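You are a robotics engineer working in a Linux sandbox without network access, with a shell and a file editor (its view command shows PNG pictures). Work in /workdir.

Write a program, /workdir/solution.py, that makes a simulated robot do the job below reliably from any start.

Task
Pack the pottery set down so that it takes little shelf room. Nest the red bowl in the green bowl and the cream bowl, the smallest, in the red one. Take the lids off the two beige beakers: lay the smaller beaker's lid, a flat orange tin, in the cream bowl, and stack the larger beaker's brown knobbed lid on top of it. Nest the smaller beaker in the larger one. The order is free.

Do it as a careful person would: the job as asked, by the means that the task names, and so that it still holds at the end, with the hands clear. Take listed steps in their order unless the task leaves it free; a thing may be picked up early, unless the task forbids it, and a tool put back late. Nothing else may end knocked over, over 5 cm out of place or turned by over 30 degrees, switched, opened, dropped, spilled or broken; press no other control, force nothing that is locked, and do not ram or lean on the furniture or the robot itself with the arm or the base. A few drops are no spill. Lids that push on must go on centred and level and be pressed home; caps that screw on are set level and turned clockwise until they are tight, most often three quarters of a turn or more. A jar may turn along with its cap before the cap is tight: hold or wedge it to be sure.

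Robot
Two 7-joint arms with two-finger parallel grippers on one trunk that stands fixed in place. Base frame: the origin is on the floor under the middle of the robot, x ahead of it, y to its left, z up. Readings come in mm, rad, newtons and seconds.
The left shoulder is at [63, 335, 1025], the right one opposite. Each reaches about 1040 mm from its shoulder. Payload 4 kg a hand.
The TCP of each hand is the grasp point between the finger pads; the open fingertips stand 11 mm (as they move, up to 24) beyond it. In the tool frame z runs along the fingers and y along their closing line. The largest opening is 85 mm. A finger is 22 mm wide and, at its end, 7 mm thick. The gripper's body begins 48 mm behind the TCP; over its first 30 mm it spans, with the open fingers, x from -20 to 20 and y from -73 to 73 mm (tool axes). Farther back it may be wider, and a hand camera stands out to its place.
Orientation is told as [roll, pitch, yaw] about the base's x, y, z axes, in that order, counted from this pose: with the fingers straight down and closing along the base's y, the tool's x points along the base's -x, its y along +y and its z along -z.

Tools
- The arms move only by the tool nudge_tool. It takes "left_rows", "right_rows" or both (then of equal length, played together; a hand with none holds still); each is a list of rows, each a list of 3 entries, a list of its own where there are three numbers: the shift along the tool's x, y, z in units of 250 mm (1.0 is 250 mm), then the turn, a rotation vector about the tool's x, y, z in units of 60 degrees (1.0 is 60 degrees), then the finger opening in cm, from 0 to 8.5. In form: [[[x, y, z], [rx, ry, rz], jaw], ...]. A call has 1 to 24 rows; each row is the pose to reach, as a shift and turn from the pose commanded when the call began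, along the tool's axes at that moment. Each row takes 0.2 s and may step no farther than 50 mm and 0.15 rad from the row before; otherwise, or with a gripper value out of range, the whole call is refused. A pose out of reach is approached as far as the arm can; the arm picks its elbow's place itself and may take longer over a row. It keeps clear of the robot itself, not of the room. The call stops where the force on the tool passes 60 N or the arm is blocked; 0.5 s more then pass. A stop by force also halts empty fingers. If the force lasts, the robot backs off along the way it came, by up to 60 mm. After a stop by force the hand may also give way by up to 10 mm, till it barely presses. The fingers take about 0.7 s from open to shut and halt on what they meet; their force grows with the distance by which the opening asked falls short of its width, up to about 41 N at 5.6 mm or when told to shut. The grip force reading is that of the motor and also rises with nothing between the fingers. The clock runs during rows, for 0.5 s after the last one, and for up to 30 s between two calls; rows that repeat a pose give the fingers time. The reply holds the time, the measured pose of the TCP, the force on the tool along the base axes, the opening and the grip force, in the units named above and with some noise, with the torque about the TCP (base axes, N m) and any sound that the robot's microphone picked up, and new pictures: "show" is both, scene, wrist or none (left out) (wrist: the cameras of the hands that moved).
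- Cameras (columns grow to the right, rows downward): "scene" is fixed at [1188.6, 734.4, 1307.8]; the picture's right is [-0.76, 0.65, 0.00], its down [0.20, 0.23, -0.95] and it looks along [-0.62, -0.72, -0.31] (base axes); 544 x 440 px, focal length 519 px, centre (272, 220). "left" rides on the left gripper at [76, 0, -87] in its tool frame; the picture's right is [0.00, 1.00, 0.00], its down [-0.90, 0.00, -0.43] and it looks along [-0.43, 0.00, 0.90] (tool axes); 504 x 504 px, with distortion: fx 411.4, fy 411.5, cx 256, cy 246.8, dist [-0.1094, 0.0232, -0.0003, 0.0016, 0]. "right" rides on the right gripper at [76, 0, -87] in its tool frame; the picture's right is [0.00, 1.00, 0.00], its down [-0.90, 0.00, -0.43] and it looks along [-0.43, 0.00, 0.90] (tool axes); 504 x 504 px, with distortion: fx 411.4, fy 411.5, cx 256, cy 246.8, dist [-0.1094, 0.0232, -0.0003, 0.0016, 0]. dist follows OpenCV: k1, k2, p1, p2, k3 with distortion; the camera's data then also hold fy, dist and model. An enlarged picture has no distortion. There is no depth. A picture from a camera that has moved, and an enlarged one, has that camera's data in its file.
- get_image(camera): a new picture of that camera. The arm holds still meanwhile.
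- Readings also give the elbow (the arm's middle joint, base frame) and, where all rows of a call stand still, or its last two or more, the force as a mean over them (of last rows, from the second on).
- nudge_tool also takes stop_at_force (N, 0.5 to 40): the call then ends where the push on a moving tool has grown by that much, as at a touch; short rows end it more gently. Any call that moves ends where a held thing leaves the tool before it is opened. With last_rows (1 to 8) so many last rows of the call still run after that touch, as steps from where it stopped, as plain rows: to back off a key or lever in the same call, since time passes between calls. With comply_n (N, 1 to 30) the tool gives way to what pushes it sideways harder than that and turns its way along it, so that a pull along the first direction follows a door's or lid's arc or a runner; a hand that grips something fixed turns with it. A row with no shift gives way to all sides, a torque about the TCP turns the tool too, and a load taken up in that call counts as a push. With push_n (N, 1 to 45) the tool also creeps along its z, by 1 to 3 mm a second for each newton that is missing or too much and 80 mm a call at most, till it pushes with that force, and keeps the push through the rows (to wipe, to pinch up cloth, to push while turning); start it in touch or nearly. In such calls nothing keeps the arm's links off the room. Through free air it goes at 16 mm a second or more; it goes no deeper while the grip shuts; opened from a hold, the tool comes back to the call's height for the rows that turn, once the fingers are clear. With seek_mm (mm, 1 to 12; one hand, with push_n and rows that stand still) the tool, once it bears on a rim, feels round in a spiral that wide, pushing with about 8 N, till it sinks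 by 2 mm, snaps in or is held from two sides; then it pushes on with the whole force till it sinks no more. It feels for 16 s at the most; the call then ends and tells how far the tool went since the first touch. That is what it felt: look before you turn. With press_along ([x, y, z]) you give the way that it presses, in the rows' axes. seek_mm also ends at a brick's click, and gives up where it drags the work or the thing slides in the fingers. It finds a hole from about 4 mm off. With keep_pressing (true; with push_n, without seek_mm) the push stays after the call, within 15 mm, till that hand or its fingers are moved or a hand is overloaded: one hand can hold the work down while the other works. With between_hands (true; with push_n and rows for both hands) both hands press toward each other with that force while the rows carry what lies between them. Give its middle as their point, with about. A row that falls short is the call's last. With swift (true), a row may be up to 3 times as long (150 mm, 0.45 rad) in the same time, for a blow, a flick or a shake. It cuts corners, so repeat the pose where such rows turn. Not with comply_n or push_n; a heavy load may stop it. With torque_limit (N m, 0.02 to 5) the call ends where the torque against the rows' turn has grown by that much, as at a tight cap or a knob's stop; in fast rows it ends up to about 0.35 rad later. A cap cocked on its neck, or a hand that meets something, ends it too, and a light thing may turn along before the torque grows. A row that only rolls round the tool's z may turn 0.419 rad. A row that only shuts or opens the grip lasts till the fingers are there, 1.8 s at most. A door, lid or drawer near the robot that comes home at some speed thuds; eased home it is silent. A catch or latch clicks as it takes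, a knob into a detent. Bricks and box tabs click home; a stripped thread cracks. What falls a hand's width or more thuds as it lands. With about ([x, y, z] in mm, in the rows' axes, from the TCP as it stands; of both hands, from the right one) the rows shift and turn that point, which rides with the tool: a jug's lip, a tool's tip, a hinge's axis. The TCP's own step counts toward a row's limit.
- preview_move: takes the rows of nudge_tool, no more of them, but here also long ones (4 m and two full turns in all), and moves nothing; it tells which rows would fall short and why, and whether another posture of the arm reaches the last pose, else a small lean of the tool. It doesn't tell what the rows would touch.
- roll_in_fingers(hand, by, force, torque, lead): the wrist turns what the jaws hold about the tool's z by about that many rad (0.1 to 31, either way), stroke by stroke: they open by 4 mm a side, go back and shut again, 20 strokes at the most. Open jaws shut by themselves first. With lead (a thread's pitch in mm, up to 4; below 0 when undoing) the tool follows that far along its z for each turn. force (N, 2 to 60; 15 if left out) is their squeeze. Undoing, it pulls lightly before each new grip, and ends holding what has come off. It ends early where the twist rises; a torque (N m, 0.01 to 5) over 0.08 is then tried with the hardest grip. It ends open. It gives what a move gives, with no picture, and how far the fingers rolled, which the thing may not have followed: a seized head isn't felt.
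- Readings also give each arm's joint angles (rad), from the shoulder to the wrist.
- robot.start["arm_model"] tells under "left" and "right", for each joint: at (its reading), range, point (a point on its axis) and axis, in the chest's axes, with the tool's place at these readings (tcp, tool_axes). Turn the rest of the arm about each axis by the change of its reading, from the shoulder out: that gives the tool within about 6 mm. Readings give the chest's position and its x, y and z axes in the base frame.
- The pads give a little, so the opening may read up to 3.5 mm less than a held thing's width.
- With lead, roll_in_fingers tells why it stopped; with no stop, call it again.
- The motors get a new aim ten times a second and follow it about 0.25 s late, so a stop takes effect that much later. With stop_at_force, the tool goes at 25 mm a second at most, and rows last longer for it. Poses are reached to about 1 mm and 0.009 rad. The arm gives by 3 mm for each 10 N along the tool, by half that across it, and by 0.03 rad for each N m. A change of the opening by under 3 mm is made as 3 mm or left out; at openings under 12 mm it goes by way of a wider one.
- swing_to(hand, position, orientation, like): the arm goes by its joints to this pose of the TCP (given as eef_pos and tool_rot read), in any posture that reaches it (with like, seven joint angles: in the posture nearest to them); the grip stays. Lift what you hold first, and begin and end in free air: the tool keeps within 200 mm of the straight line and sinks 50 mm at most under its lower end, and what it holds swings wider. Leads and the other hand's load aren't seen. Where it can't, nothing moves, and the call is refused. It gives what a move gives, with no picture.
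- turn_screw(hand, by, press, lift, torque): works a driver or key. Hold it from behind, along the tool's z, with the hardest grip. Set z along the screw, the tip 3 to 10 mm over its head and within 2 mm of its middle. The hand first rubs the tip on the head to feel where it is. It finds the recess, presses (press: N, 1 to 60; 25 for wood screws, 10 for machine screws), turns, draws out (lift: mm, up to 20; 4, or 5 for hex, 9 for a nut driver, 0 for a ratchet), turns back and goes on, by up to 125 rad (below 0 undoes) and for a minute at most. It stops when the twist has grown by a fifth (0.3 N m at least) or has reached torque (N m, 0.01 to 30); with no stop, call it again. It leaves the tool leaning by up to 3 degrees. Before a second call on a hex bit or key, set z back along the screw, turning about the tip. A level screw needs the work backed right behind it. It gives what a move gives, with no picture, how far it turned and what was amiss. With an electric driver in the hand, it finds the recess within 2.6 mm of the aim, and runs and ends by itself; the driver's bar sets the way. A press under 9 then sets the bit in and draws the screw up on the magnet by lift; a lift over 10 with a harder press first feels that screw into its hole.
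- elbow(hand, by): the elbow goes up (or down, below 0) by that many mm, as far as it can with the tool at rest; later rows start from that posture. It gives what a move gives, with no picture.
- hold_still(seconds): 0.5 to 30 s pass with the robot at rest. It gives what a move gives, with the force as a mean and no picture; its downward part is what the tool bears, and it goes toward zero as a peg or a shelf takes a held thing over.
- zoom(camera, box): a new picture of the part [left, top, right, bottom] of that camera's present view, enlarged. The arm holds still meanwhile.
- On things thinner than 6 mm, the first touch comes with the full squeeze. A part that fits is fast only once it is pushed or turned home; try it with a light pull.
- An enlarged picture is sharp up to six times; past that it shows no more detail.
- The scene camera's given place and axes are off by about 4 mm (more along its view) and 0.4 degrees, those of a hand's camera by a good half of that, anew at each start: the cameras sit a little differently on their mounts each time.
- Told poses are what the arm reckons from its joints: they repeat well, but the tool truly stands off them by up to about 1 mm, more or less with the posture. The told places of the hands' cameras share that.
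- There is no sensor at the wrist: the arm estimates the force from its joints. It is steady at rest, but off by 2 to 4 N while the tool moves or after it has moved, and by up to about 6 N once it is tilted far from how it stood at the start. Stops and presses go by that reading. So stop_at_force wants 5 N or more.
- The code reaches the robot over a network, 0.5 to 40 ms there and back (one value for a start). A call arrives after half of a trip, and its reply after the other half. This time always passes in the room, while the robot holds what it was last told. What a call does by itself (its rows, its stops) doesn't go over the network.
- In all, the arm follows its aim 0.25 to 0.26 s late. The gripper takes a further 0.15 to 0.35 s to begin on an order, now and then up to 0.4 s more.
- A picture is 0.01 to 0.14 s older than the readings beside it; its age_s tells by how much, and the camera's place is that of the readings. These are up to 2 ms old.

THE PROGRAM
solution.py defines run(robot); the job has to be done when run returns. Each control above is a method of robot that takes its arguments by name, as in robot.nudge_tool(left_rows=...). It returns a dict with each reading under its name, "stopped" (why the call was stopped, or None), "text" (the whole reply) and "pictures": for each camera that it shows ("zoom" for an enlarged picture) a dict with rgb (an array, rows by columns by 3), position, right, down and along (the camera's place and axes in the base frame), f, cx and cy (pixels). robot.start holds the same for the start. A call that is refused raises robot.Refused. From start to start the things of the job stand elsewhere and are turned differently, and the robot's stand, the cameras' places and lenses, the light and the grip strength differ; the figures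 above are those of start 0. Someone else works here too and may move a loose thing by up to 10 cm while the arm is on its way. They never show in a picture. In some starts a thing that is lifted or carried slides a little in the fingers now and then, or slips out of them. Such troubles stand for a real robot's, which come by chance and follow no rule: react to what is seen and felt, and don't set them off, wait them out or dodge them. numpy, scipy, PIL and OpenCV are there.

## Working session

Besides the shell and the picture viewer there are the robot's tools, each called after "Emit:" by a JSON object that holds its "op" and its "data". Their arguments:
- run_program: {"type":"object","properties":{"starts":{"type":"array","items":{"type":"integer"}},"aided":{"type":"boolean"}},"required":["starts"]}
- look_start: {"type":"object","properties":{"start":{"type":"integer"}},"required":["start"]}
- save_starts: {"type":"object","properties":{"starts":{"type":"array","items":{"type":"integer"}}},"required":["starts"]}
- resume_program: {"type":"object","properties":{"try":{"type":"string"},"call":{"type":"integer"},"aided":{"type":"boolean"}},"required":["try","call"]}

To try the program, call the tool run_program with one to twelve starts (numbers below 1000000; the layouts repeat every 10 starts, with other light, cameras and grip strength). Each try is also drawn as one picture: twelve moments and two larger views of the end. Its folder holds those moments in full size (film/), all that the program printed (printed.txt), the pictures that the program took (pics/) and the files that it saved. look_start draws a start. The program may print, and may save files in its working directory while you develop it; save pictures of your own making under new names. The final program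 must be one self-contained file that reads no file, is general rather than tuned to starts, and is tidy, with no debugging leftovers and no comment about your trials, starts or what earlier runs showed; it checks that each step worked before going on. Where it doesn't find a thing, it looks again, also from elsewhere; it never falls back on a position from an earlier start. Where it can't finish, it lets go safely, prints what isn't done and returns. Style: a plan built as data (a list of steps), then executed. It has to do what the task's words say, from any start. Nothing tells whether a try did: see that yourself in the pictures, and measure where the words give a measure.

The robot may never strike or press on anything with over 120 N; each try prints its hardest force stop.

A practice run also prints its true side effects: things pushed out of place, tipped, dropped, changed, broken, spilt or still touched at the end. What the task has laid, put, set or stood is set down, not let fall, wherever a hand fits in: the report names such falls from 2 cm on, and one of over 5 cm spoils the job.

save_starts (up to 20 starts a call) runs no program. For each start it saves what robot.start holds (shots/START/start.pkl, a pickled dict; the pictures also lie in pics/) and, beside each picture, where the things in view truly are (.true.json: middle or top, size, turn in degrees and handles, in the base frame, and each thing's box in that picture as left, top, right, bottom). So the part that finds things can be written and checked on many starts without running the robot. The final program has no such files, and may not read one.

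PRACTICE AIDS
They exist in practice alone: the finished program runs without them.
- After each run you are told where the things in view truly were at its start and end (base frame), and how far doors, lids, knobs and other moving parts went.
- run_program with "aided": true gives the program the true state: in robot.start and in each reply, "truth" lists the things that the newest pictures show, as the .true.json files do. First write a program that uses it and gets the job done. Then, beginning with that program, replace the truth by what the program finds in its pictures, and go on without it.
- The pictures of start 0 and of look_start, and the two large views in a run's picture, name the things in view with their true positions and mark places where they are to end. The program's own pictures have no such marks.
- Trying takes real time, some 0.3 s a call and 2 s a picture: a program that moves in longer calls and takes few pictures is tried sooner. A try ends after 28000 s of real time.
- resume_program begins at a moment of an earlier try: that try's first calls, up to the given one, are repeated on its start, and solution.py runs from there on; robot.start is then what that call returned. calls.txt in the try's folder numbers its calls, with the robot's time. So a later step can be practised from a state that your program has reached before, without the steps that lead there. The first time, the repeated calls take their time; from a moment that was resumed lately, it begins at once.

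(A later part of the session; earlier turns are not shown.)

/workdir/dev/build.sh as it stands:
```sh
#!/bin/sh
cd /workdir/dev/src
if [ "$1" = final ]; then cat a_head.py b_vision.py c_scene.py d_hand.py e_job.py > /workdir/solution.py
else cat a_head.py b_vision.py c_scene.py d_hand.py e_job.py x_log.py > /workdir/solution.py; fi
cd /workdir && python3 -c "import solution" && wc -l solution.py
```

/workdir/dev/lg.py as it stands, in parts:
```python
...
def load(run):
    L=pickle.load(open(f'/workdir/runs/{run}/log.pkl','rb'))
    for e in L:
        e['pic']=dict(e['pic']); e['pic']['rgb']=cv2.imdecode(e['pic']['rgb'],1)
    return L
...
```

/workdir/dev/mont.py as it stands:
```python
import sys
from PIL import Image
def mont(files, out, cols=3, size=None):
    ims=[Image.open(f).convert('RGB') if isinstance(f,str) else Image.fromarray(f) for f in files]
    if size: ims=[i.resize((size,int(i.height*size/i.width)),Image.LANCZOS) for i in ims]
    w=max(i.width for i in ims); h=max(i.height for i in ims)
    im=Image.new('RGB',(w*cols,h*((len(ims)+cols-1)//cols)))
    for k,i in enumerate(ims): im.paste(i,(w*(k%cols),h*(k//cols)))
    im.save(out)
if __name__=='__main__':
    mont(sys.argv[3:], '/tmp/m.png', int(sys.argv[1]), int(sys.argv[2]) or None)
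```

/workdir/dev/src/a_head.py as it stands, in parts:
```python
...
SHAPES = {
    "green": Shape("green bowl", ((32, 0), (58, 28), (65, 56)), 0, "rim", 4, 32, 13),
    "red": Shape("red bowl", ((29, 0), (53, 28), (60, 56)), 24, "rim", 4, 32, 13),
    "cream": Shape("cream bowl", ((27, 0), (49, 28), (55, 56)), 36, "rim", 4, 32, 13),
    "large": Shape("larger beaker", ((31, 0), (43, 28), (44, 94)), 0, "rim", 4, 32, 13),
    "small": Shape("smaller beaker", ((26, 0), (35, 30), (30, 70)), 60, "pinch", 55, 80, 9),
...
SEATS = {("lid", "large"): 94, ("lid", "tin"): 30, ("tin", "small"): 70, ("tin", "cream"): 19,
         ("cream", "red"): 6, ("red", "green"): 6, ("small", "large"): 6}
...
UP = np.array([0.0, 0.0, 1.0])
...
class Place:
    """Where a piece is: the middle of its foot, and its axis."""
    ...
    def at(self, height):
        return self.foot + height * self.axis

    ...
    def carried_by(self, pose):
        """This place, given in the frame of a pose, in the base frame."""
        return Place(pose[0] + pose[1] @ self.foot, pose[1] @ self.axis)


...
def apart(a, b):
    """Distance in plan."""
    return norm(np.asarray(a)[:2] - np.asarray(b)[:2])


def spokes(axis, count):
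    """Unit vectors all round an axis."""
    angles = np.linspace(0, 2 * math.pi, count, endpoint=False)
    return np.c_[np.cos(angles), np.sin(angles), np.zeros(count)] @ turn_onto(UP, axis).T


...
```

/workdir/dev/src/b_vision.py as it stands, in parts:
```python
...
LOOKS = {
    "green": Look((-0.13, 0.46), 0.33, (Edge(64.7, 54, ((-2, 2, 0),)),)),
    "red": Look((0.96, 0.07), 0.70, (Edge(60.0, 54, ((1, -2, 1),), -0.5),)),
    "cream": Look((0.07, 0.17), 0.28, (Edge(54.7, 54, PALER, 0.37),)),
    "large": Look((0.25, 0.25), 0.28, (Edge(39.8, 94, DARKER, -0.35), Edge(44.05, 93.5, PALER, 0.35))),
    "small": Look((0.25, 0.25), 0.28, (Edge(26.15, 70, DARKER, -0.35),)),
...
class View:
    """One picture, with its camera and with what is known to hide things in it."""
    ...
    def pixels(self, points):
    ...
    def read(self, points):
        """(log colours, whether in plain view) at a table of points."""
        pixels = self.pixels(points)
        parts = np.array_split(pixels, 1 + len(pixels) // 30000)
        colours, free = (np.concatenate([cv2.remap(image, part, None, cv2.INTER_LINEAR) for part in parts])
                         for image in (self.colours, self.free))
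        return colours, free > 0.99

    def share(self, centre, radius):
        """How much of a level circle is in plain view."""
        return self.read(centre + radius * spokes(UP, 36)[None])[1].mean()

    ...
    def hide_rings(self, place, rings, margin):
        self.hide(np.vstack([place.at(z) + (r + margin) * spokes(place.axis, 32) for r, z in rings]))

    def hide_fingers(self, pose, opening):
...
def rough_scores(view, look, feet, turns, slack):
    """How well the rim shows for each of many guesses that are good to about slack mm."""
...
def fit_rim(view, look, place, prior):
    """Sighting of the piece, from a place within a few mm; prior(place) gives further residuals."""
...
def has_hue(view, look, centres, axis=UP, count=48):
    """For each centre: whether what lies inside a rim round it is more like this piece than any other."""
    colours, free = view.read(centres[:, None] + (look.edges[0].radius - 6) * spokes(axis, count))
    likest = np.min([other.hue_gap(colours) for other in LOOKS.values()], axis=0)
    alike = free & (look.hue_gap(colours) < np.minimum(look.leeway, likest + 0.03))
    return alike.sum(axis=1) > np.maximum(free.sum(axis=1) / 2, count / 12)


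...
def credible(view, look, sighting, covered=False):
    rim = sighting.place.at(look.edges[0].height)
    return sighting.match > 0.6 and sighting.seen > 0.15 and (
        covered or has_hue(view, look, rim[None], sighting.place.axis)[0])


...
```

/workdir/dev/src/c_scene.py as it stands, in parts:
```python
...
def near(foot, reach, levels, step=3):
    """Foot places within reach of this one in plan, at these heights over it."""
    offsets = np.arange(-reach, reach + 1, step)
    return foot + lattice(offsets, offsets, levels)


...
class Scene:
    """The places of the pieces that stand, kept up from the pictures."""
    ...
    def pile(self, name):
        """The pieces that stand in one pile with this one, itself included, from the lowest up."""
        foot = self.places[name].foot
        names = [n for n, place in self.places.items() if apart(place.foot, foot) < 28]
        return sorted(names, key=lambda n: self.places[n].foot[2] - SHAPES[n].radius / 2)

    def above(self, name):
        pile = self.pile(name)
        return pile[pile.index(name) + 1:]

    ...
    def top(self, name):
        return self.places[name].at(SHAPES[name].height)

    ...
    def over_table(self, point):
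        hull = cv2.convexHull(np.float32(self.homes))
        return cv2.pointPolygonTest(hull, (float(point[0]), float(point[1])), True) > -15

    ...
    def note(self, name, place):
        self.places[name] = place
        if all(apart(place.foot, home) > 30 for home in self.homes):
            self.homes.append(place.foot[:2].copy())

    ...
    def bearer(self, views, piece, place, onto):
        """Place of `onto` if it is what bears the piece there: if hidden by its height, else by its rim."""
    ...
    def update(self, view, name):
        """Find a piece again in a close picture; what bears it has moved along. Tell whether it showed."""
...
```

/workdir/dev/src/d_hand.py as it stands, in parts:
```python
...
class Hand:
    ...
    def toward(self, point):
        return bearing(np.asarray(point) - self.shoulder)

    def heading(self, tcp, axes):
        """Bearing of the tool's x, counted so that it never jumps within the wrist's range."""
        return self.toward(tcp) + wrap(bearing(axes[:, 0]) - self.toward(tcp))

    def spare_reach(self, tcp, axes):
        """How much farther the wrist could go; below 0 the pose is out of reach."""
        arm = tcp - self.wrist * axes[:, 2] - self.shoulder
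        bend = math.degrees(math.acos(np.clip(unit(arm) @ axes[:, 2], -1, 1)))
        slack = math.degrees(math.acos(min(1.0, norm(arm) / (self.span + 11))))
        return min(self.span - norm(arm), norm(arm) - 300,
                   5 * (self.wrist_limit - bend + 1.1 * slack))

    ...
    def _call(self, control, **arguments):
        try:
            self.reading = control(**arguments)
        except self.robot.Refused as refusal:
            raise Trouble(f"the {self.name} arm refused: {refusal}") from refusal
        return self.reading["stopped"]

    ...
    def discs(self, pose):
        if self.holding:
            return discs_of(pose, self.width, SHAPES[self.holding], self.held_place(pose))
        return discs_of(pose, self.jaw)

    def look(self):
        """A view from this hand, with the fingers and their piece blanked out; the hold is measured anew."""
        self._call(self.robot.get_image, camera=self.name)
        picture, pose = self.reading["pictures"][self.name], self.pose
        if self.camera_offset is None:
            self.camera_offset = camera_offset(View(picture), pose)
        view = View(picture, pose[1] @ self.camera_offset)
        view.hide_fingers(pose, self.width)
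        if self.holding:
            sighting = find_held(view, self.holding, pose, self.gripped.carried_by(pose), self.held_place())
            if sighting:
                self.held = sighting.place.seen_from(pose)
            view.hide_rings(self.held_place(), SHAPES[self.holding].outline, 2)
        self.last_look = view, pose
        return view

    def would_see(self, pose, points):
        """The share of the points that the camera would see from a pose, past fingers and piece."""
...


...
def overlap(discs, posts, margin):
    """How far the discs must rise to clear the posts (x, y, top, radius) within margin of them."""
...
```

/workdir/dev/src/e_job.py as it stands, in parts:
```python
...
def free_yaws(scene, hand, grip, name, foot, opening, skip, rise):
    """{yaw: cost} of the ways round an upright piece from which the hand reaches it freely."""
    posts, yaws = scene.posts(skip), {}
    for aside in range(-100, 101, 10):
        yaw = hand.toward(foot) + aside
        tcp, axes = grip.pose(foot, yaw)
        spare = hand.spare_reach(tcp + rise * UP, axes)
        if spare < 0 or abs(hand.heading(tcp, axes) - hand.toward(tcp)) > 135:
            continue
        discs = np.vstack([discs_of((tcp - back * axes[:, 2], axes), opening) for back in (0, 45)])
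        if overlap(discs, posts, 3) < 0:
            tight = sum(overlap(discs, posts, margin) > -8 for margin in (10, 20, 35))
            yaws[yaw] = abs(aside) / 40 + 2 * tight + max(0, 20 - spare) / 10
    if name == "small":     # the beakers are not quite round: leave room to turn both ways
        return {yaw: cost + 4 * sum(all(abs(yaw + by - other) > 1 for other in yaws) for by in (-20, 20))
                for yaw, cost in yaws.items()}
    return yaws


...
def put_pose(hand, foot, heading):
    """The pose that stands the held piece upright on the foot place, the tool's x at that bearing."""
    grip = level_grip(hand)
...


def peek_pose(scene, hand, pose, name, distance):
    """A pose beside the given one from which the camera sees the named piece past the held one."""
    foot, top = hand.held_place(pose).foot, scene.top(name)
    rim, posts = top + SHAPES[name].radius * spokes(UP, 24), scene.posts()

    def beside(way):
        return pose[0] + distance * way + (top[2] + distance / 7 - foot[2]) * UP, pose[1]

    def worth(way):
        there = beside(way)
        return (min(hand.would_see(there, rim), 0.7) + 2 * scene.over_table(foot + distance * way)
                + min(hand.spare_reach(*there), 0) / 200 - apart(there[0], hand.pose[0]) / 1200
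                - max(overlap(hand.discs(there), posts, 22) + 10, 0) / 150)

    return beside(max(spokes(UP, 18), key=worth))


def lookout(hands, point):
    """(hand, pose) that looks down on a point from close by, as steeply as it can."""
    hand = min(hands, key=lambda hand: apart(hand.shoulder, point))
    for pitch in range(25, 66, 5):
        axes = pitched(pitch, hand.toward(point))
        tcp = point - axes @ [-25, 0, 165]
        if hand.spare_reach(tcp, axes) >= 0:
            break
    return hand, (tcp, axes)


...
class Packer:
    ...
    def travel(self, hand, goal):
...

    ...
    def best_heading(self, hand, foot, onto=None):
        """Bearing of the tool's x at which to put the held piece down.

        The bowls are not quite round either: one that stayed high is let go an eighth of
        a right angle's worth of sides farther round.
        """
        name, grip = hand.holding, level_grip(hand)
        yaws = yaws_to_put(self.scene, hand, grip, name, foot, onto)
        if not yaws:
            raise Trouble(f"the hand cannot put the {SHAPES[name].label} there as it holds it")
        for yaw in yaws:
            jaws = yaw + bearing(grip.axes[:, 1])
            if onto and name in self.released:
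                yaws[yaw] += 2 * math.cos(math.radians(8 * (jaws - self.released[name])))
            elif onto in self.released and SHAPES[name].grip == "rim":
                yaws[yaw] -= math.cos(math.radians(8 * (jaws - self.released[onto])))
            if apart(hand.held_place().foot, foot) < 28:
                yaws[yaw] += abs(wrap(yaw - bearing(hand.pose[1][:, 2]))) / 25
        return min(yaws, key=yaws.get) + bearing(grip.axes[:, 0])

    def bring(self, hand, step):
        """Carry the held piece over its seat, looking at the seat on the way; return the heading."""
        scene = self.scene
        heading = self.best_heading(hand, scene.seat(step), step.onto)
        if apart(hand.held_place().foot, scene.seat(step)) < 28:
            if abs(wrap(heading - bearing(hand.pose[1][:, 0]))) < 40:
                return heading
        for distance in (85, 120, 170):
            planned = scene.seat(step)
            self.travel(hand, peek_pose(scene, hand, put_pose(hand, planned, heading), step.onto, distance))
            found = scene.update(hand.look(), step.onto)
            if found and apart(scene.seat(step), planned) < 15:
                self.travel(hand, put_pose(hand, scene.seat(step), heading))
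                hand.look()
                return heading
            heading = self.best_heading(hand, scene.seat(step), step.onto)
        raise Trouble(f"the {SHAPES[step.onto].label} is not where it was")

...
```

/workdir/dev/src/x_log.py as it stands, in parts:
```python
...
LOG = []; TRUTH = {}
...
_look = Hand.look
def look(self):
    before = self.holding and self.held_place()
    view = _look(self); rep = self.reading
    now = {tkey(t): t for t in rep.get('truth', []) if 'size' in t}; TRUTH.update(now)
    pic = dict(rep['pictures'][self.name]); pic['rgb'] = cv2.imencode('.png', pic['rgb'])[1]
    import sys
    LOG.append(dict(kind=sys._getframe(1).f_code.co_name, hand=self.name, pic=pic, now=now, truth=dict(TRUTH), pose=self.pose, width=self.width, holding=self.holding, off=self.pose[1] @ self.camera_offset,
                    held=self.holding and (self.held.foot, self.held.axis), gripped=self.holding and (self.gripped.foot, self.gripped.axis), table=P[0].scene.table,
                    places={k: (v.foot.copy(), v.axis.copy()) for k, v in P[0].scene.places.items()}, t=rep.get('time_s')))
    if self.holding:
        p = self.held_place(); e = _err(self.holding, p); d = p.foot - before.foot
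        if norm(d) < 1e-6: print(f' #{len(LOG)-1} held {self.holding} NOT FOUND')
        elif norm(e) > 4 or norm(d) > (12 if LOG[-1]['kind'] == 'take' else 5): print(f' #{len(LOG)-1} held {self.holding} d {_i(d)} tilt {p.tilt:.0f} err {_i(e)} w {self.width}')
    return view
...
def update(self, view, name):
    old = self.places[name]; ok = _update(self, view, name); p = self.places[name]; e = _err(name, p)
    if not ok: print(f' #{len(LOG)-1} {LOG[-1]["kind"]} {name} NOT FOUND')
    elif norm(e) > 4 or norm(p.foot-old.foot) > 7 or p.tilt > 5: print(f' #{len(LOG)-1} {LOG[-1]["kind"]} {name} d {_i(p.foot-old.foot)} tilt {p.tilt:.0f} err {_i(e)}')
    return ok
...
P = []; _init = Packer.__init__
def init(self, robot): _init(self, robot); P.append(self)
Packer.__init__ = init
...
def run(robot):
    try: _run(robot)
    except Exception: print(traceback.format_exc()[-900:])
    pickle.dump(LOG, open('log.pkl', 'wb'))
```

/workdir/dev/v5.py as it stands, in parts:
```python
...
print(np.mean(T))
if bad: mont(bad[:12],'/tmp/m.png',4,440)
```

Emit:
{"op": "run_program", "data": {"starts": [0,1], "aided": true}}

```text
start 0: the program ran to its end; ended at 19 s after 5 calls; force stops 0; side effects: none; picture: runs/013_start0/film.png
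truly, at the start (base frame, mm): stoneware bowl middle [641.0, 11.0, 878.0], turned 156.0 degrees; stoneware bowl middle [809.0, -210.0, 878.0], turned -13.0 degrees; stoneware bowl middle [689.0, 364.0, 878.0], turned 147.0 degrees; tin of encaustic wax middle [846.0, -31.0, 935.0], turned 38.0 degrees; teapot lid middle [656.0, -272.0, 964.0], turned -64.0 degrees; bisque beaker middle [846.0, -31.0, 885.0], turned 38.0 degrees; bisque beaker middle [656.0, -272.0, 897.0], turned -64.0 degrees
truly, at the end (base frame, mm): stoneware bowl middle [641.0, 11.0, 878.0], turned 156.0 degrees; stoneware bowl middle [809.0, -210.0, 878.0], turned -13.0 degrees; stoneware bowl middle [689.0, 364.0, 878.0], turned 147.0 degrees; tin of encaustic wax middle [846.0, -31.0, 935.0], turned 38.0 degrees; teapot lid middle [656.0, -272.0, 964.0], turned -64.0 degrees; bisque beaker middle [846.0, -31.0, 885.0], turned 38.0 degrees; bisque beaker middle [656.0, -272.0, 897.0], turned -64.0 degrees
olution.py", line 1344, in run
    try: _run(robot)
         ~~~~^^^^^^^
  File "solution.py", line 1282, in run
    part()
    ~~~~^^
  File "solution.py", line 1257, in work
    self.start_afresh()
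    ~~~~~~~~~~~~~~~~~^^
  File "solution.py", line 1238, in start_afresh
    self.survey()
    ~~~~~~~~~~~^^
  File "solution.py", line 1042, in survey
    views.append(hand.look())
                 ~~~~~~~~~^^
  File "solution.py", line 1304, in look
    view = _look(self); rep = self.reading
  File "solution.py", line 740, in look
    picture, pose = self.reading["pictures"][self.name], self.pose
                                                         ^^^^^^^^^
  File "solution.py", line 631, in pose
    axes = Rotation.from_euler("xyz", self.reading[self.name + "_tool_rot"]).as_matrix()
                                      ~~~~~~~~~~~~^^^^^^^^^^^^^^^^^^^^^^^^^
KeyError: 'left_tool_rot'

start 1: the program ran to its end; ended at 20 s after 5 calls; force stops 0; side effects: none; picture: runs/013_start1/film.png
truly, at the start (base frame, mm): stoneware bowl middle [678.0, 171.0, 878.0], turned -109.0 degrees; stoneware bowl middle [799.0, -67.0, 878.0], turned 66.0 degrees; stoneware bowl middle [787.0, 482.0, 878.0], turned 137.0 degrees; tin of encaustic wax middle [861.0, 103.0, 935.0], turned -103.0 degrees; teapot lid middle [805.0, -236.0, 964.0], turned -94.0 degrees; bisque beaker middle [861.0, 103.0, 885.0], turned -103.0 degrees; bisque beaker middle [805.0, -236.0, 897.0], turned -94.0 degrees
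truly, at the end (base frame, mm): stoneware bowl middle [678.0, 171.0, 878.0], turned -109.0 degrees; stoneware bowl middle [799.0, -67.0, 878.0], turned 66.0 degrees; stoneware bowl middle [787.0, 482.0, 878.0], turned 137.0 degrees; tin of encaustic wax middle [861.0, 103.0, 935.0], turned -103.0 degrees; teapot lid middle [805.0, -236.0, 964.0], turned -94.0 degrees; bisque beaker middle [861.0, 103.0, 885.0], turned -103.0 degrees; bisque beaker middle [805.0, -236.0, 897.0], turned -94.0 degrees
olution.py", line 1344, in run
    try: _run(robot)
         ~~~~^^^^^^^
  File "solution.py", line 1282, in run
    part()
    ~~~~^^
  File "solution.py", line 1257, in work
    self.start_afresh()
    ~~~~~~~~~~~~~~~~~^^
  File "solution.py", line 1238, in start_afresh
    self.survey()
    ~~~~~~~~~~~^^
  File "solution.py", line 1042, in survey
    views.append(hand.look())
                 ~~~~~~~~~^^
  File "solution.py", line 1304, in look
    view = _look(self); rep = self.reading
  File "solution.py", line 740, in look
    picture, pose = self.reading["pictures"][self.name], self.pose
                                                         ^^^^^^^^^
  File "solution.py", line 631, in pose
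    axes = Rotation.from_euler("xyz", self.reading[self.name + "_tool_rot"]).as_matrix()
                                      ~~~~~~~~~~~~^^^^^^^^^^^^^^^^^^^^^^^^^
KeyError: 'left_tool_rot'
```

```bash
cd /workdir/dev; python3 - <<'E'
import re
p='src/d_hand.py'; s=open(p).read()
s=s.replace('''        self._call(self.robot.get_image, camera=self.name)
        picture, pose = self.reading["pictures"][self.name], self.pose
''','''        picture, pose = self.robot.get_image(camera=self.name)["pictures"][self.name], self.pose
''')
open(p,'w').write(s)
p='src/x_log.py'; s=open(p).read()
s=s.replace("view = _look(self); rep = self.reading","view = _look(self); rep = self.robot.last")
s=s.replace("t=rep.get('time_s')","t=self.reading.get('time_s')")
s=s.replace("def init(self, robot): _init(self, robot); P.append(self)","""class Proxy:
    def __init__(self, r): self.r = r
    def __getattr__(self, k): return getattr(self.r, k)
    def get_image(self, **kw):
        self.last = self.r.get_image(**kw); return self.last
def init(self, robot): _init(self, Proxy(robot)); P.append(self)""")
s=s.replace("traceback.format_exc()[-900:]","traceback.format_exc()[-500:]")
open(p,'w').write(s)
E
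./build.sh
```

```text
1350 solution.py
```

Emit:
{"op": "run_program", "data": {"starts": [0,1], "aided": true}}

```text
start 0: the program ran to its end; ended at 250 s after 185 calls; force stops 0; side effects: none; picture: runs/014_start0/film.png
truly, at the start (base frame, mm): stoneware bowl middle [641.0, 11.0, 878.0], turned 156.0 degrees; stoneware bowl middle [809.0, -210.0, 878.0], turned -13.0 degrees; stoneware bowl middle [689.0, 364.0, 878.0], turned 147.0 degrees; tin of encaustic wax middle [846.0, -31.0, 935.0], turned 38.0 degrees; teapot lid middle [656.0, -272.0, 964.0], turned -64.0 degrees; bisque beaker middle [846.0, -31.0, 885.0], turned 38.0 degrees; bisque beaker middle [656.0, -272.0, 897.0], turned -64.0 degrees
truly, at the end (base frame, mm): stoneware bowl middle [811.0, -206.0, 884.0], turned 86.0 degrees; stoneware bowl middle [811.0, -206.0, 878.0], turned -4.0 degrees; stoneware bowl middle [811.0, -206.0, 890.0], turned 90.0 degrees; tin of encaustic wax middle [811.0, -206.0, 895.0], turned 17.0 degrees; teapot lid middle [810.0, -205.0, 930.0], turned -62.0 degrees; bisque beaker middle [656.0, -274.0, 892.0], turned 4.0 degrees; bisque beaker middle [655.0, -273.0, 897.0], turned -65.0 degrees
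red:r0  #8 bring green NOT FOUND
 #9 bring green NOT FOUND
 #10 bring green NOT FOUND
Looking again: the green bowl is not where it was.
red:r0  #18 take red d 14,16,6 tilt 1 err -11,-11,7
Looking again: the red bowl has moved.
red:r0  #30 release red d 0,1,8 tilt 1 err 1,1,1
 #30 check red 0,1,6 done False
red:r5 cream:r45 tin:r35  #50 held tin d 0,0,-7 tilt 0 err 0,0,0 w 68.5
lid:r20 small:r30 The set is packed.

start 1: the program ran to its end; ended at 164 s after 123 calls; force stops 0; side effects: none; picture: runs/014_start1/film.png
truly, at the start (base frame, mm): stoneware bowl middle [678.0, 171.0, 878.0], turned -109.0 degrees; stoneware bowl middle [799.0, -67.0, 878.0], turned 66.0 degrees; stoneware bowl middle [787.0, 482.0, 878.0], turned 137.0 degrees; tin of encaustic wax middle [861.0, 103.0, 935.0], turned -103.0 degrees; teapot lid middle [805.0, -236.0, 964.0], turned -94.0 degrees; bisque beaker middle [861.0, 103.0, 885.0], turned -103.0 degrees; bisque beaker middle [805.0, -236.0, 897.0], turned -94.0 degrees
truly, at the end (base frame, mm): stoneware bowl middle [799.0, -68.0, 884.0], turned -116.0 degrees; stoneware bowl middle [799.0, -67.0, 878.0], turned 65.0 degrees; stoneware bowl middle [799.0, -67.0, 890.0], turned 107.0 degrees; tin of encaustic wax middle [799.0, -67.0, 895.0], turned -107.0 degrees; teapot lid middle [800.0, -65.0, 930.0], turned -82.0 degrees; bisque beaker middle [800.0, -237.0, 891.0], turned -99.0 degrees; bisque beaker middle [801.0, -237.0, 897.0], turned -95.0 degrees
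red:r0 cream:l25 tin:l35 lid:r25  #32 bring tin d 0,1,0 tilt 6 err -1,-1,0
small:r45 The set is packed.
```

```bash
cd /workdir/dev; cat lg.py; cat > sh.py <<'E'
"""python3 sh.py run idx idx ... -> /tmp/m.png : logged pictures with believed places drawn"""
import sys, pickle, cv2, numpy as np
sys.path.insert(0,'/workdir')
import importlib, solution as S
def load(run): return pickle.load(open(f'/workdir/runs/{run}/log.pkl','rb'))
def view(e):
    pic=dict(e['pic']); pic['rgb']=cv2.imdecode(pic['rgb'],1)
    v=S.View(pic,e['off']); v.hide_fingers(e['pose'],e['width'])
    if e['holding']: v.hide_rings(S.Place(*e['held']).carried_by(e['pose']),S.SHAPES[e['holding']].outline,2)
    return v,pic['rgb']
def scene(e):
    s=S.Scene(); s.table=e['table']
    for k,(f,a) in e['places'].items(): s.note(k,S.Place(f,a))
    return s
def ring(im,v,p,n,col):
    for ed in S.LOOKS[n].edges[:1]:
        for q in v.pixels(p.at(ed.height)+ed.radius*S.spokes(p.axis,40)): cv2.circle(im,(int(round(q[0])),int(round(q[1]))),1,col,-1)
def draw(e,i=''):
    v,rgb=view(e); im=np.ascontiguousarray(rgb[...,::-1])
    for k,(f,a) in e['places'].items(): ring(im,v,S.Place(f,a),k,(255,0,255))
    if e['holding']: ring(im,v,S.Place(*e['held']).carried_by(e['pose']),e['holding'],(255,255,0))
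    cv2.putText(im,f"{i} {e['kind']} {e['hand'][0]} {e['holding'] or ''} t={e['t']}",(5,20),0,0.6,(0,0,255),2)
    return im
def mont(ims,cols=3,size=420):
    ims=[cv2.resize(i,(size,size),interpolation=cv2.INTER_AREA) for i in ims]
    while len(ims)%cols: ims.append(np.zeros_like(ims[0]))
    cv2.imwrite('/tmp/m.png',np.vstack([np.hstack(ims[k:k+cols]) for k in range(0,len(ims),cols)]))
if __name__=='__main__':
    L=load(sys.argv[1]); idx=list(map(int,sys.argv[2:]))
    mont([draw(L[i],i) for i in idx],min(3,len(idx)),420 if len(idx)>2 else 504)
    for i in idx:
        e=L[i]; print(i,e['kind'],np.round(e['pose'][0]),{k:[round(x) for x in t['centre']] for k,t in e['now'].items() if k in S.SHAPES})
E
python3 sh.py 014_start0 8 9 10 17 18 19
```

```text
import pickle, numpy as np, cv2, glob
from mont import mont
def load(run):
    L=pickle.load(open(f'/workdir/runs/{run}/log.pkl','rb'))
    for e in L:
        e['pic']=dict(e['pic']); e['pic']['rgb']=cv2.imdecode(e['pic']['rgb'],1)
    return L
RUNS=['011_start0','012_start1','012_start2','012_start3','012_start4','011_start5','012_start6','012_start7','012_start8','012_start9']
8 bring [ 685. -136.  987.] {'red': [741, -153, 948], 'green': [809, -210, 878], 'cream': [689, 364, 878], 'tin': [846, -31, 935], 'lid': [656, -272, 964], 'small': [846, -31, 885], 'large': [656, -272, 897]}
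9 bring [691. -90. 990.] {'red': [746, -107, 951], 'green': [809, -210, 878], 'cream': [689, 364, 878], 'tin': [846, -31, 935], 'lid': [656, -272, 964], 'small': [846, -31, 885], 'large': [656, -272, 897]}
10 bring [666. -45. 998.] {'red': [721, -62, 959], 'green': [809, -210, 878], 'cream': [689, 364, 878], 'tin': [846, -31, 935], 'lid': [656, -272, 964], 'small': [846, -31, 885], 'large': [656, -272, 897]}
17 take [ 604.  -80. 1026.] {'red': [682, -45, 878], 'green': [809, -210, 878], 'cream': [689, 364, 878], 'tin': [846, -31, 935], 'lid': [656, -272, 964], 'small': [846, -31, 885], 'large': [656, -272, 897]}
18 take [620. -74. 958.] {'red': [708, -16, 878], 'green': [809, -210, 878], 'cream': [689, 364, 878], 'tin': [846, -31, 935], 'lid': [656, -272, 964], 'small': [846, -31, 885], 'large': [656, -272, 897]}
19 survey [ 581.  454. 1281.] {'red': [730, 8, 878], 'green': [809, -210, 878], 'cream': [689, 364, 878], 'tin': [846, -31, 935], 'lid': [656, -272, 964], 'small': [846, -31, 885], 'large': [656, -272, 897]}
```

View /tmp/m.png

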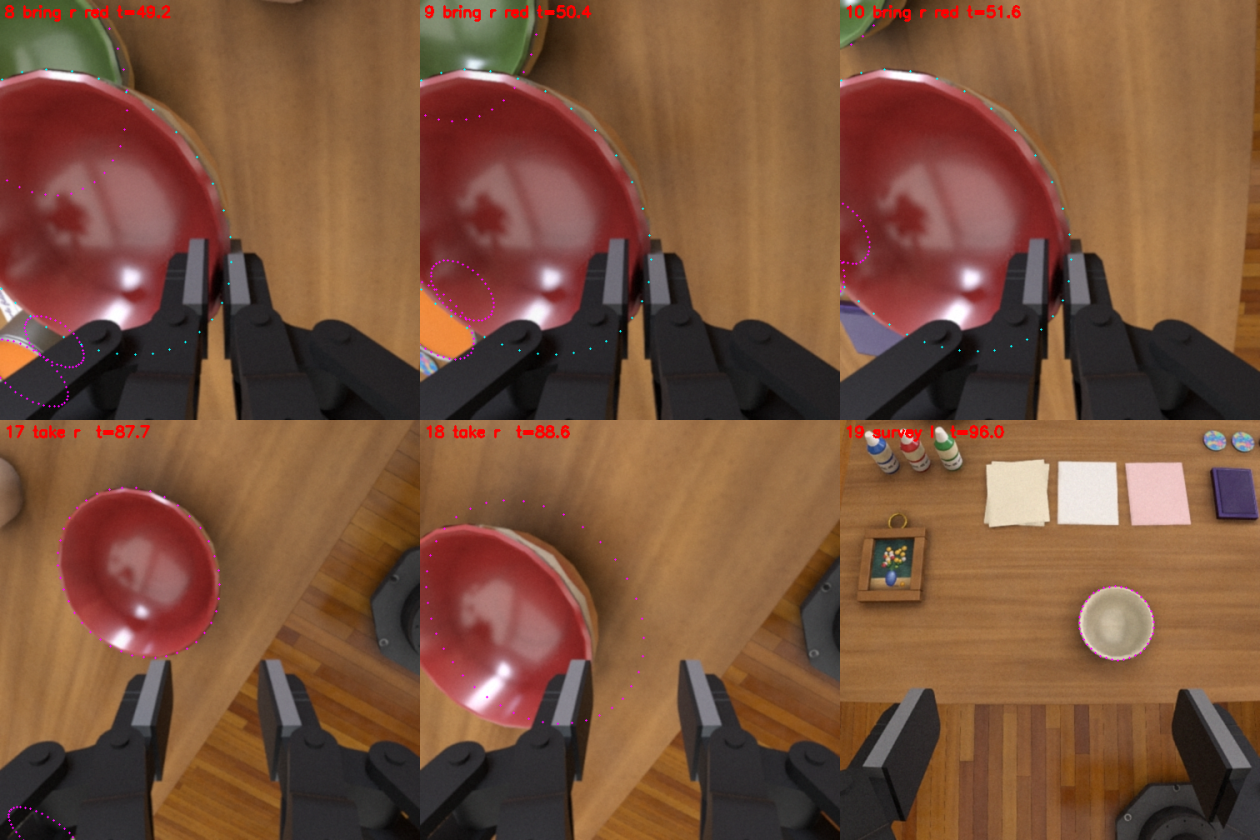

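```bash
cd /workdir/dev; cat > d1.py <<'E'
from sh import *
L=load('014_start0')
for i in (8,9,10):
    e=L[i]; v,_=view(e); sc=scene(e); n='green'; old=sc.places[n].foot
    print(i,'share',v.share(sc.top(n),65), old)
    feet=S.near(old,15,(0,)); look=S.LOOKS[n]
    print(' hue',S.has_hue(v,look,feet+54*S.UP,count=8).sum(),len(feet), 'rough',S.rough_scores(v,look,feet,np.eye(3),2.5).max())
    s=S.fit_rim(v,look,S.Place(old),lambda p: np.r_[100*p.axis[:2],2*(p.foot-old)[2]])
    print(' ',s.place.foot,s.seen,s.match,S.credible(v,look,s))
E
python3 d1.py
```

```text
8 share 0.1111111111111111 [ 807.08922812 -208.61933502  851.27508232]
 hue 73 121 rough 0.38750002
  [ 808.79927593 -208.07752442  851.27476438] 0.1 1.0 False
9 share 0.08333333333333333 [ 807.08922812 -208.61933502  851.27508232]
 hue 61 121 rough 0.365625
  [ 808.45078039 -210.0861802   851.27530062] 0.0875 1.0 False
10 share 0.1111111111111111 [ 807.08922812 -208.61933502  851.27508232]
 hue 38 121 rough 0.3875
  [ 807.60867837 -209.04312961  851.27490741] 0.1125 1.0 False
```

```bash
cd /workdir/dev; python3 - <<'E'
p='src/e_job.py'; s=open(p).read()
a=s.index('def peek_pose'); b=s.index('def lookout')
s=s[:a]+'''def peek_pose(scene, hand, name, heading, distance):
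    """A pose beside the named piece, at about that heading, from which the camera sees it past the held one."""
    top, posts = scene.top(name), scene.posts()
    rim = top + SHAPES[name].radius * spokes(UP, 24)
    options = []
    for twist, way in itertools.product((0, -30, 30, -60, 60, -90, 90), spokes(UP, 18)):
        foot = top + distance * (way + UP / 7)
        tcp, axes = pose = put_pose(hand, foot, heading + twist)
        if twist == 0 or hand.can_roll(*pose):
            worth = min(hand.would_see(pose, rim), 0.6) + 2 * scene.over_table(foot)
            cost = (abs(twist) / 400 + apart(tcp, hand.pose[0]) / 1200 + max(-hand.spare_reach(*pose), 0) / 200
                    + max(overlap(hand.discs(pose), posts, 22) + 10, 0) / 150)
            options.append((cost - worth, pose))
    return min(options, key=lambda option: option[0])[1]


'''+s[b:]
s=s.replace("tcp, axes = pose = put_pose(hand, foot, heading + twist)","pose = put_pose(hand, foot, heading + twist)").replace("apart(tcp, hand.pose[0]) / 1200","apart(pose[0], hand.pose[0]) / 1200")
s=s.replace("self.travel(hand, peek_pose(scene, hand, put_pose(hand, planned, heading), step.onto, distance))","self.travel(hand, peek_pose(scene, hand, step.onto, heading, distance))")
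s=s.replace("if spare < 0 or abs(hand.heading(tcp, axes) - hand.toward(tcp)) > 135:","if spare < 0 or not hand.can_roll(tcp, axes):")
s=s.replace('''        The bowls are not quite round either: one that stayed high is let go an eighth of
        a right angle's worth of sides farther round.
''','''        The bowls are not quite round and seat only at some turns, about 45 degrees apart:
        one that stayed high is let go half-way between two of these from its last try.
''')
open(p,'w').write(s)
p='src/d_hand.py'; s=open(p).read()
s=s.replace('''    def spare_reach(self''','''    def can_roll(self, tcp, axes):
        return abs(self.heading(tcp, axes) - self.toward(tcp)) <= 135

    def spare_reach(self''')
open(p,'w').write(s)
p='src/x_log.py'; s=open(p).read()
s=s.replace("    if not ok: print(","    sh = view.share(old.at(SHAPES[name].height), SHAPES[name].radius)\n    if LOG[-1]['kind'] == 'bring' and sh < 0.3: print(f' #{len(LOG)-1} peek share {sh:.2f}')\n    if not ok: print(")
open(p,'w').write(s)
E
./build.sh
```

```text
1354 solution.py
```

Emit:
{"op": "run_program", "data": {"starts": [0,2,3,4,5,6,7,8,9], "aided": true}}

```text
start 0: the program ran to its end; ended at 236 s after 187 calls; force stops 0; side effects: none; picture: runs/015_start0/film.png
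truly, at the start (base frame, mm): stoneware bowl middle [641.0, 11.0, 878.0], turned 156.0 degrees; stoneware bowl middle [809.0, -210.0, 878.0], turned -13.0 degrees; stoneware bowl middle [689.0, 364.0, 878.0], turned 147.0 degrees; tin of encaustic wax middle [846.0, -31.0, 935.0], turned 38.0 degrees; teapot lid middle [656.0, -272.0, 964.0], turned -64.0 degrees; bisque beaker middle [846.0, -31.0, 885.0], turned 38.0 degrees; bisque beaker middle [656.0, -272.0, 897.0], turned -64.0 degrees
truly, at the end (base frame, mm): stoneware bowl middle [803.0, -207.0, 884.0], turned 57.0 degrees; stoneware bowl middle [803.0, -207.0, 878.0], turned -30.0 degrees; stoneware bowl middle [803.0, -207.0, 890.0], turned 61.0 degrees; tin of encaustic wax middle [803.0, -207.0, 896.0], turned 14.0 degrees; teapot lid middle [803.0, -206.0, 931.0], turned -61.0 degrees; bisque beaker middle [654.0, -273.0, 892.0], turned 4.0 degrees; bisque beaker middle [654.0, -273.0, 897.0], turned -65.0 degrees
red:r0  #11 release red d -1,1,9 tilt 1 err 1,1,1
 #11 check red -1,1,12 done False
red:r5 cream:l45  #21 held cream d -15,0,-1 tilt 2 err -5,0,8 w 3.5
 #22 held cream d 0,0,0 tilt 0 err -4,3,8 w 3.5
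 #23 held cream d 0,0,0 tilt 0 err -4,2,8 w 3.5
 #24 held cream d 0,-1,0 tilt 1 err -4,3,7 w 3.5
 #25 release cream d 5,-3,12 tilt 7 err -1,1,1
 #25 check cream 5,-5,6 done False
cream:r5  #26 take cream d 0,0,1 tilt 7 err -1,1,2
 #27 take cream d 1,0,-1 tilt 7 err 0,0,1
 #28 take cream NOT FOUND
 #29 held cream d -9,1,-16 tilt 4 err 1,-1,1 w 4.5
 #31 check cream 1,-2,6 done False
cream:r5  #37 release cream d -3,0,8 tilt 3 err 1,-1,0
 #37 check cream -2,0,12 done False
cream:r5 tin:r35 lid:r20 small:r30  #64 held small d 3,0,-9 tilt 1 err 2,-1,-10 w 55.5
 #65 held small d -2,0,7 tilt 1 err 0,-1,0 w 54.8
The set is packed.

start 2: the program ran to its end; ended at 157 s after 124 calls; force stops 0; side effects: none; picture: runs/015_start2/film.png
truly, at the start (base frame, mm): stoneware bowl middle [656.0, 128.0, 878.0], turned 66.0 degrees; stoneware bowl middle [812.0, -158.0, 878.0], turned -6.0 degrees; stoneware bowl middle [625.0, 341.0, 878.0], turned 19.0 degrees; tin of encaustic wax middle [827.0, 78.0, 935.0], turned 121.0 degrees; teapot lid middle [798.0, -320.0, 964.0], turned -154.0 degrees; bisque beaker middle [827.0, 78.0, 885.0], turned 121.0 degrees; bisque beaker middle [798.0, -320.0, 897.0], turned -154.0 degrees
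truly, at the end (base frame, mm): stoneware bowl middle [812.0, -158.0, 884.0], turned 43.0 degrees; stoneware bowl middle [812.0, -158.0, 878.0], turned -6.0 degrees; stoneware bowl middle [812.0, -158.0, 890.0], turned -46.0 degrees; tin of encaustic wax middle [812.0, -158.0, 895.0], turned 102.0 degrees; teapot lid middle [813.0, -157.0, 930.0], turned -142.0 degrees; bisque beaker middle [797.0, -323.0, 892.0], turned 85.0 degrees; bisque beaker middle [797.0, -323.0, 897.0], turned -155.0 degrees
 #3 survey table 846.8262759319474 missing set() bad {}
red:r0 cream:r30 tin:r40 lid:r20 small:r35 The set is packed.

start 3: the program ran to its end; ended at 205 s after 144 calls; force stops 0; side effects: none; picture: runs/015_start3/film.png
truly, at the start (base frame, mm): stoneware bowl middle [649.0, 222.0, 878.0], turned 133.0 degrees; stoneware bowl middle [661.0, -18.0, 878.0], turned -126.0 degrees; stoneware bowl middle [714.0, 579.0, 878.0], turned 36.0 degrees; tin of encaustic wax middle [809.0, 31.0, 935.0], turned -158.0 degrees; teapot lid middle [764.0, -417.0, 964.0], turned 19.0 degrees; bisque beaker middle [809.0, 31.0, 885.0], turned -158.0 degrees; bisque beaker middle [764.0, -417.0, 897.0], turned 19.0 degrees
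truly, at the end (base frame, mm): stoneware bowl middle [658.0, -18.0, 884.0], turned 140.0 degrees; stoneware bowl middle [658.0, -18.0, 878.0], turned -131.0 degrees; stoneware bowl middle [658.0, -17.0, 890.0], turned 7.0 degrees; tin of encaustic wax middle [658.0, -18.0, 895.0], turned -165.0 degrees; teapot lid middle [658.0, -18.0, 930.0], turned 54.0 degrees; bisque beaker middle [760.0, -416.0, 892.0], turned -166.0 degrees; bisque beaker middle [760.0, -416.0, 897.0], turned 20.0 degrees
red:l0 Looking again: the red bowl slipped out of the fingers.
red:l0  #17 held red d 1,0,-1 tilt 1 err 4,-1,-2 w 3.5
 #18 held red d -2,1,-5 tilt 2 err 2,0,0 w 3.5
cream:l0  #25 held cream d 1,-1,-6 tilt 1 err 0,0,-1 w 4.0
tin:l30 lid:r15 small:r30 The set is packed.

start 4: the program ran to its end; ended at 167 s after 119 calls; force stops 0; side effects: none; picture: runs/015_start4/film.png
truly, at the start (base frame, mm): stoneware bowl middle [791.0, 299.0, 878.0], turned 8.0 degrees; stoneware bowl middle [736.0, -68.0, 878.0], turned -97.0 degrees; stoneware bowl middle [798.0, 518.0, 878.0], turned -52.0 degrees; tin of encaustic wax middle [884.0, -12.0, 935.0], turned 89.0 degrees; teapot lid middle [656.0, -439.0, 964.0], turned -71.0 degrees; bisque beaker middle [884.0, -12.0, 885.0], turned 89.0 degrees; bisque beaker middle [656.0, -439.0, 897.0], turned -71.0 degrees
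truly, at the end (base frame, mm): stoneware bowl middle [736.0, -68.0, 884.0], turned -7.0 degrees; stoneware bowl middle [736.0, -68.0, 878.0], turned -97.0 degrees; stoneware bowl middle [736.0, -68.0, 890.0], turned -97.0 degrees; tin of encaustic wax middle [736.0, -68.0, 895.0], turned 93.0 degrees; teapot lid middle [737.0, -67.0, 930.0], turned -40.0 degrees; bisque beaker middle [652.0, -438.0, 892.0], turned 55.0 degrees; bisque beaker middle [653.0, -438.0, 897.0], turned -70.0 degrees
red:l0 cream:l0 tin:r40 lid:r15 small:r40 The set is packed.

start 5: the program ran to its end; ended at 167 s after 125 calls; force stops 0; side effects: none; picture: runs/015_start5/film.png
truly, at the start (base frame, mm): stoneware bowl middle [777.0, 125.0, 878.0], turned -15.0 degrees; stoneware bowl middle [797.0, -77.0, 878.0], turned 18.0 degrees; stoneware bowl middle [724.0, 441.0, 878.0], turned 61.0 degrees; tin of encaustic wax middle [950.0, 20.0, 935.0], turned -90.0 degrees; teapot lid middle [727.0, -297.0, 964.0], turned 163.0 degrees; bisque beaker middle [950.0, 20.0, 885.0], turned -90.0 degrees; bisque beaker middle [727.0, -297.0, 897.0], turned 163.0 degrees
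truly, at the end (base frame, mm): stoneware bowl middle [797.0, -78.0, 884.0], turned -27.0 degrees; stoneware bowl middle [797.0, -78.0, 878.0], turned 18.0 degrees; stoneware bowl middle [797.0, -78.0, 890.0], turned 21.0 degrees; teapot lid middle [797.0, -78.0, 930.0], turned 180.0 degrees; bisque beaker middle [724.0, -294.0, 892.0], turned -88.0 degrees; bisque beaker middle [724.0, -294.0, 897.0], turned 162.0 degrees
red:r25 cream:l30 tin:l55 lid:r25 small:l55 The set is packed.

start 6: the program ran to its end; ended at 215 s after 150 calls; force stops 0; side effects: none; picture: runs/015_start6/film.png
truly, at the start (base frame, mm): stoneware bowl middle [715.0, 110.0, 878.0], turned 2.0 degrees; stoneware bowl middle [832.0, -76.0, 878.0], turned 81.0 degrees; stoneware bowl middle [836.0, 282.0, 878.0], turned -179.0 degrees; tin of encaustic wax middle [881.0, 73.0, 935.0], turned 100.0 degrees; teapot lid middle [683.0, -234.0, 964.0], turned -4.0 degrees; bisque beaker middle [881.0, 73.0, 885.0], turned 100.0 degrees; bisque beaker middle [683.0, -234.0, 897.0], turned -4.0 degrees
truly, at the end (base frame, mm): stoneware bowl middle [832.0, -77.0, 884.0], turned -9.0 degrees; stoneware bowl middle [832.0, -77.0, 878.0], turned 82.0 degrees; stoneware bowl middle [832.0, -77.0, 890.0], turned 131.0 degrees; tin of encaustic wax middle [832.0, -77.0, 895.0], turned 96.0 degrees; teapot lid middle [832.0, -77.0, 930.0], turned 4.0 degrees; bisque beaker middle [682.0, -229.0, 892.0], turned 60.0 degrees; bisque beaker middle [682.0, -228.0, 897.0], turned -1.0 degrees
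red:r15 cream:l35 Looking again: the cream bowl slipped out of the fingers.
cream:r20  #24 held cream d -3,-16,-18 tilt 19 err -5,-1,1 w 4.0
 #25 held cream d 1,-4,-4 tilt 6 err -1,-2,2 w 4.0
tin:l40 lid:r30 small:l35  #48 held small d 2,-1,-5 tilt 1 err 2,-1,-5 w 55.3
 #49 held small d 0,-1,0 tilt 1 err 1,-2,-5 w 55.3
 #50 held small d 0,0,0 tilt 0 err 1,-1,-5 w 55.3
 #52 held small d 2,-1,-3 tilt 1 err 1,-2,-5 w 55.3
The set is packed.

start 7: the program ran to its end; ended at 170 s after 123 calls; force stops 0; side effects: none; picture: runs/015_start7/film.png
truly, at the start (base frame, mm): stoneware bowl middle [785.0, 176.0, 878.0], turned 132.0 degrees; stoneware bowl middle [694.0, -32.0, 878.0], turned 159.0 degrees; stoneware bowl middle [805.0, 525.0, 878.0], turned 69.0 degrees; tin of encaustic wax middle [895.0, -20.0, 935.0], turned 19.0 degrees; teapot lid middle [678.0, -212.0, 964.0], turned -91.0 degrees; bisque beaker middle [895.0, -20.0, 885.0], turned 19.0 degrees; bisque beaker middle [678.0, -212.0, 897.0], turned -91.0 degrees
truly, at the end (base frame, mm): stoneware bowl middle [693.0, -30.0, 884.0], turned 115.0 degrees; stoneware bowl middle [693.0, -30.0, 878.0], turned 163.0 degrees; stoneware bowl middle [693.0, -30.0, 890.0], turned 25.0 degrees; tin of encaustic wax middle [693.0, -30.0, 895.0], turned 14.0 degrees; teapot lid middle [695.0, -30.0, 930.0], turned -76.0 degrees; bisque beaker middle [675.0, -213.0, 891.0], turned 31.0 degrees; bisque beaker middle [675.0, -213.0, 897.0], turned -92.0 degrees
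red:l0  #9 held red d 0,-1,0 tilt 1 err 4,-1,-1 w 5.3
 #10 held red d 0,0,0 tilt 1 err 4,0,-1 w 5.3
cream:l0 tin:l45 lid:r10 small:r40 The set is packed.

start 8: the program ran to its end; ended at 179 s after 135 calls; force stops 0; side effects: none; picture: runs/015_start8/film.png
truly, at the start (base frame, mm): stoneware bowl middle [701.0, 50.0, 878.0], turned -2.0 degrees; stoneware bowl middle [827.0, -124.0, 878.0], turned -25.0 degrees; stoneware bowl middle [763.0, 309.0, 878.0], turned 166.0 degrees; tin of encaustic wax middle [883.0, 176.0, 935.0], turned 82.0 degrees; teapot lid middle [832.0, -299.0, 964.0], turned 75.0 degrees; bisque beaker middle [883.0, 176.0, 885.0], turned 82.0 degrees; bisque beaker middle [832.0, -299.0, 897.0], turned 75.0 degrees
truly, at the end (base frame, mm): stoneware bowl middle [826.0, -122.0, 884.0], turned -25.0 degrees; stoneware bowl middle [826.0, -122.0, 878.0], turned -26.0 degrees; stoneware bowl middle [826.0, -122.0, 890.0], turned 155.0 degrees; tin of encaustic wax middle [826.0, -122.0, 896.0], turned 62.0 degrees; teapot lid middle [827.0, -123.0, 931.0], turned 88.0 degrees; bisque beaker middle [831.0, -297.0, 891.0], turned 65.0 degrees; bisque beaker middle [830.0, -297.0, 897.0], turned 75.0 degrees
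red:r0  #8 held red d -1,0,-1 tilt 1 err 0,3,-3 w 3.5
 #11 release red d 0,-2,7 tilt 1 err -1,0,0
 #11 check red -1,-2,12 done False
red:r0 cream:l40 tin:l45 lid:r25 small:r55 The set is packed.

start 9: the program ran to its end; ended at 190 s after 134 calls; force stops 0; side effects: none; picture: runs/015_start9/film.png
truly, at the start (base frame, mm): stoneware bowl middle [653.0, 132.0, 878.0], turned 26.0 degrees; stoneware bowl middle [765.0, -187.0, 878.0], turned 78.0 degrees; stoneware bowl middle [776.0, 336.0, 878.0], turned -122.0 degrees; tin of encaustic wax middle [850.0, -29.0, 935.0], turned 89.0 degrees; teapot lid middle [820.0, -371.0, 964.0], turned -140.0 degrees; bisque beaker middle [850.0, -29.0, 885.0], turned 89.0 degrees; bisque beaker middle [820.0, -371.0, 897.0], turned -140.0 degrees
truly, at the end (base frame, mm): stoneware bowl middle [766.0, -188.0, 884.0], turned -5.0 degrees; stoneware bowl middle [767.0, -188.0, 878.0], turned 81.0 degrees; stoneware bowl middle [767.0, -188.0, 890.0], turned 177.0 degrees; tin of encaustic wax middle [767.0, -188.0, 895.0], turned 91.0 degrees; teapot lid middle [766.0, -188.0, 930.0], turned -125.0 degrees; bisque beaker middle [819.0, -369.0, 892.0], turned 90.0 degrees; bisque beaker middle [818.0, -369.0, 897.0], turned -140.0 degrees
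red:r0  #8 held red d -2,0,-6 tilt 2 err 0,-1,0 w 4.0
 #9 held red d -5,-2,3 tilt 4 err -4,-3,2 w 4.0
 #10 held red d -1,0,1 tilt 0 err -5,-3,3 w 4.0
cream:l35 tin:r35 Looking again: the right hand did not get there (out of reach).
tin:r35 lid:r20 small:r35 The set is packed.
```

```bash
cd /workdir/dev; cat > d2.py <<'E'
from sh import *
import glob,os
runs=[os.path.basename(p) for a in sys.argv[1:] for p in sorted(glob.glob(f'/workdir/runs/{a}*'))]
for r in runs:
    L=load(r)
    for i,e in enumerate(L):
        if e['kind'] not in('release','inspect'): continue
        sc=scene(e); v,_=view(e)
        cen=v.origin+v.axes[2]*(900-v.origin[2])/v.axes[2,2]
        name=L[i-1]['holding'] if e['kind']=='release' else None
        if name is None:
            c=[s.piece for s in S.PLAN if s.piece in sc.places and not sc.above(s.piece)]; name=min(c,key=lambda n:S.apart(sc.places[n].foot,cen))
        st=[s for s in S.PLAN if s.piece==name][0]
        if st.onto not in sc.pile(name): continue
        ok=sc.update(v,name); p=sc.places[name]
        T=e['truth']; tz=lambda n:T[n]['centre'][2]-S.SHAPES[n].height/2
        b=sc.bearer([v],name,p,st.onto)
        print(r,i,e['kind'][:3],name,'true gap %.1f'%(tz(name)-tz(st.onto)-S.SEATS[name,st.onto]),'| piece dz %.1f'%(p.at(S.SHAPES[name].height/2)[2]-T[name]['centre'][2]),'tilt %.0f'%p.tilt,'| known onto dz %.1f'%(e['places'][st.onto][0][2]-tz(st.onto)),'| bearer', None if b is None else np.round(b.at(S.SHAPES[st.onto].height/2)-T[st.onto]['centre'],1))
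E
python3 d2.py 014 015 | grep -v " tin \| lid "
```

```text
Traceback (most recent call last):
  File "/workdir/dev/d2.py", line 15, in <module>
    ok=sc.update(v,name); p=sc.places[name]
  File "/workdir/solution.py", line 1320, in update
    old = self.places[name]; ok = _update(self, view, name); p = self.places[name]; e = _err(name, p)
                                                                                        ~~~~^^^^^^^^^
  File "/workdir/solution.py", line 1301, in _err
    return p.at(SHAPES[n].height/2) - TRUTH[n]['centre'] if n in LOG[-1]['now'] else np.zeros(3)
                                                                 ~~~^^^^
IndexError: list index out of range
```

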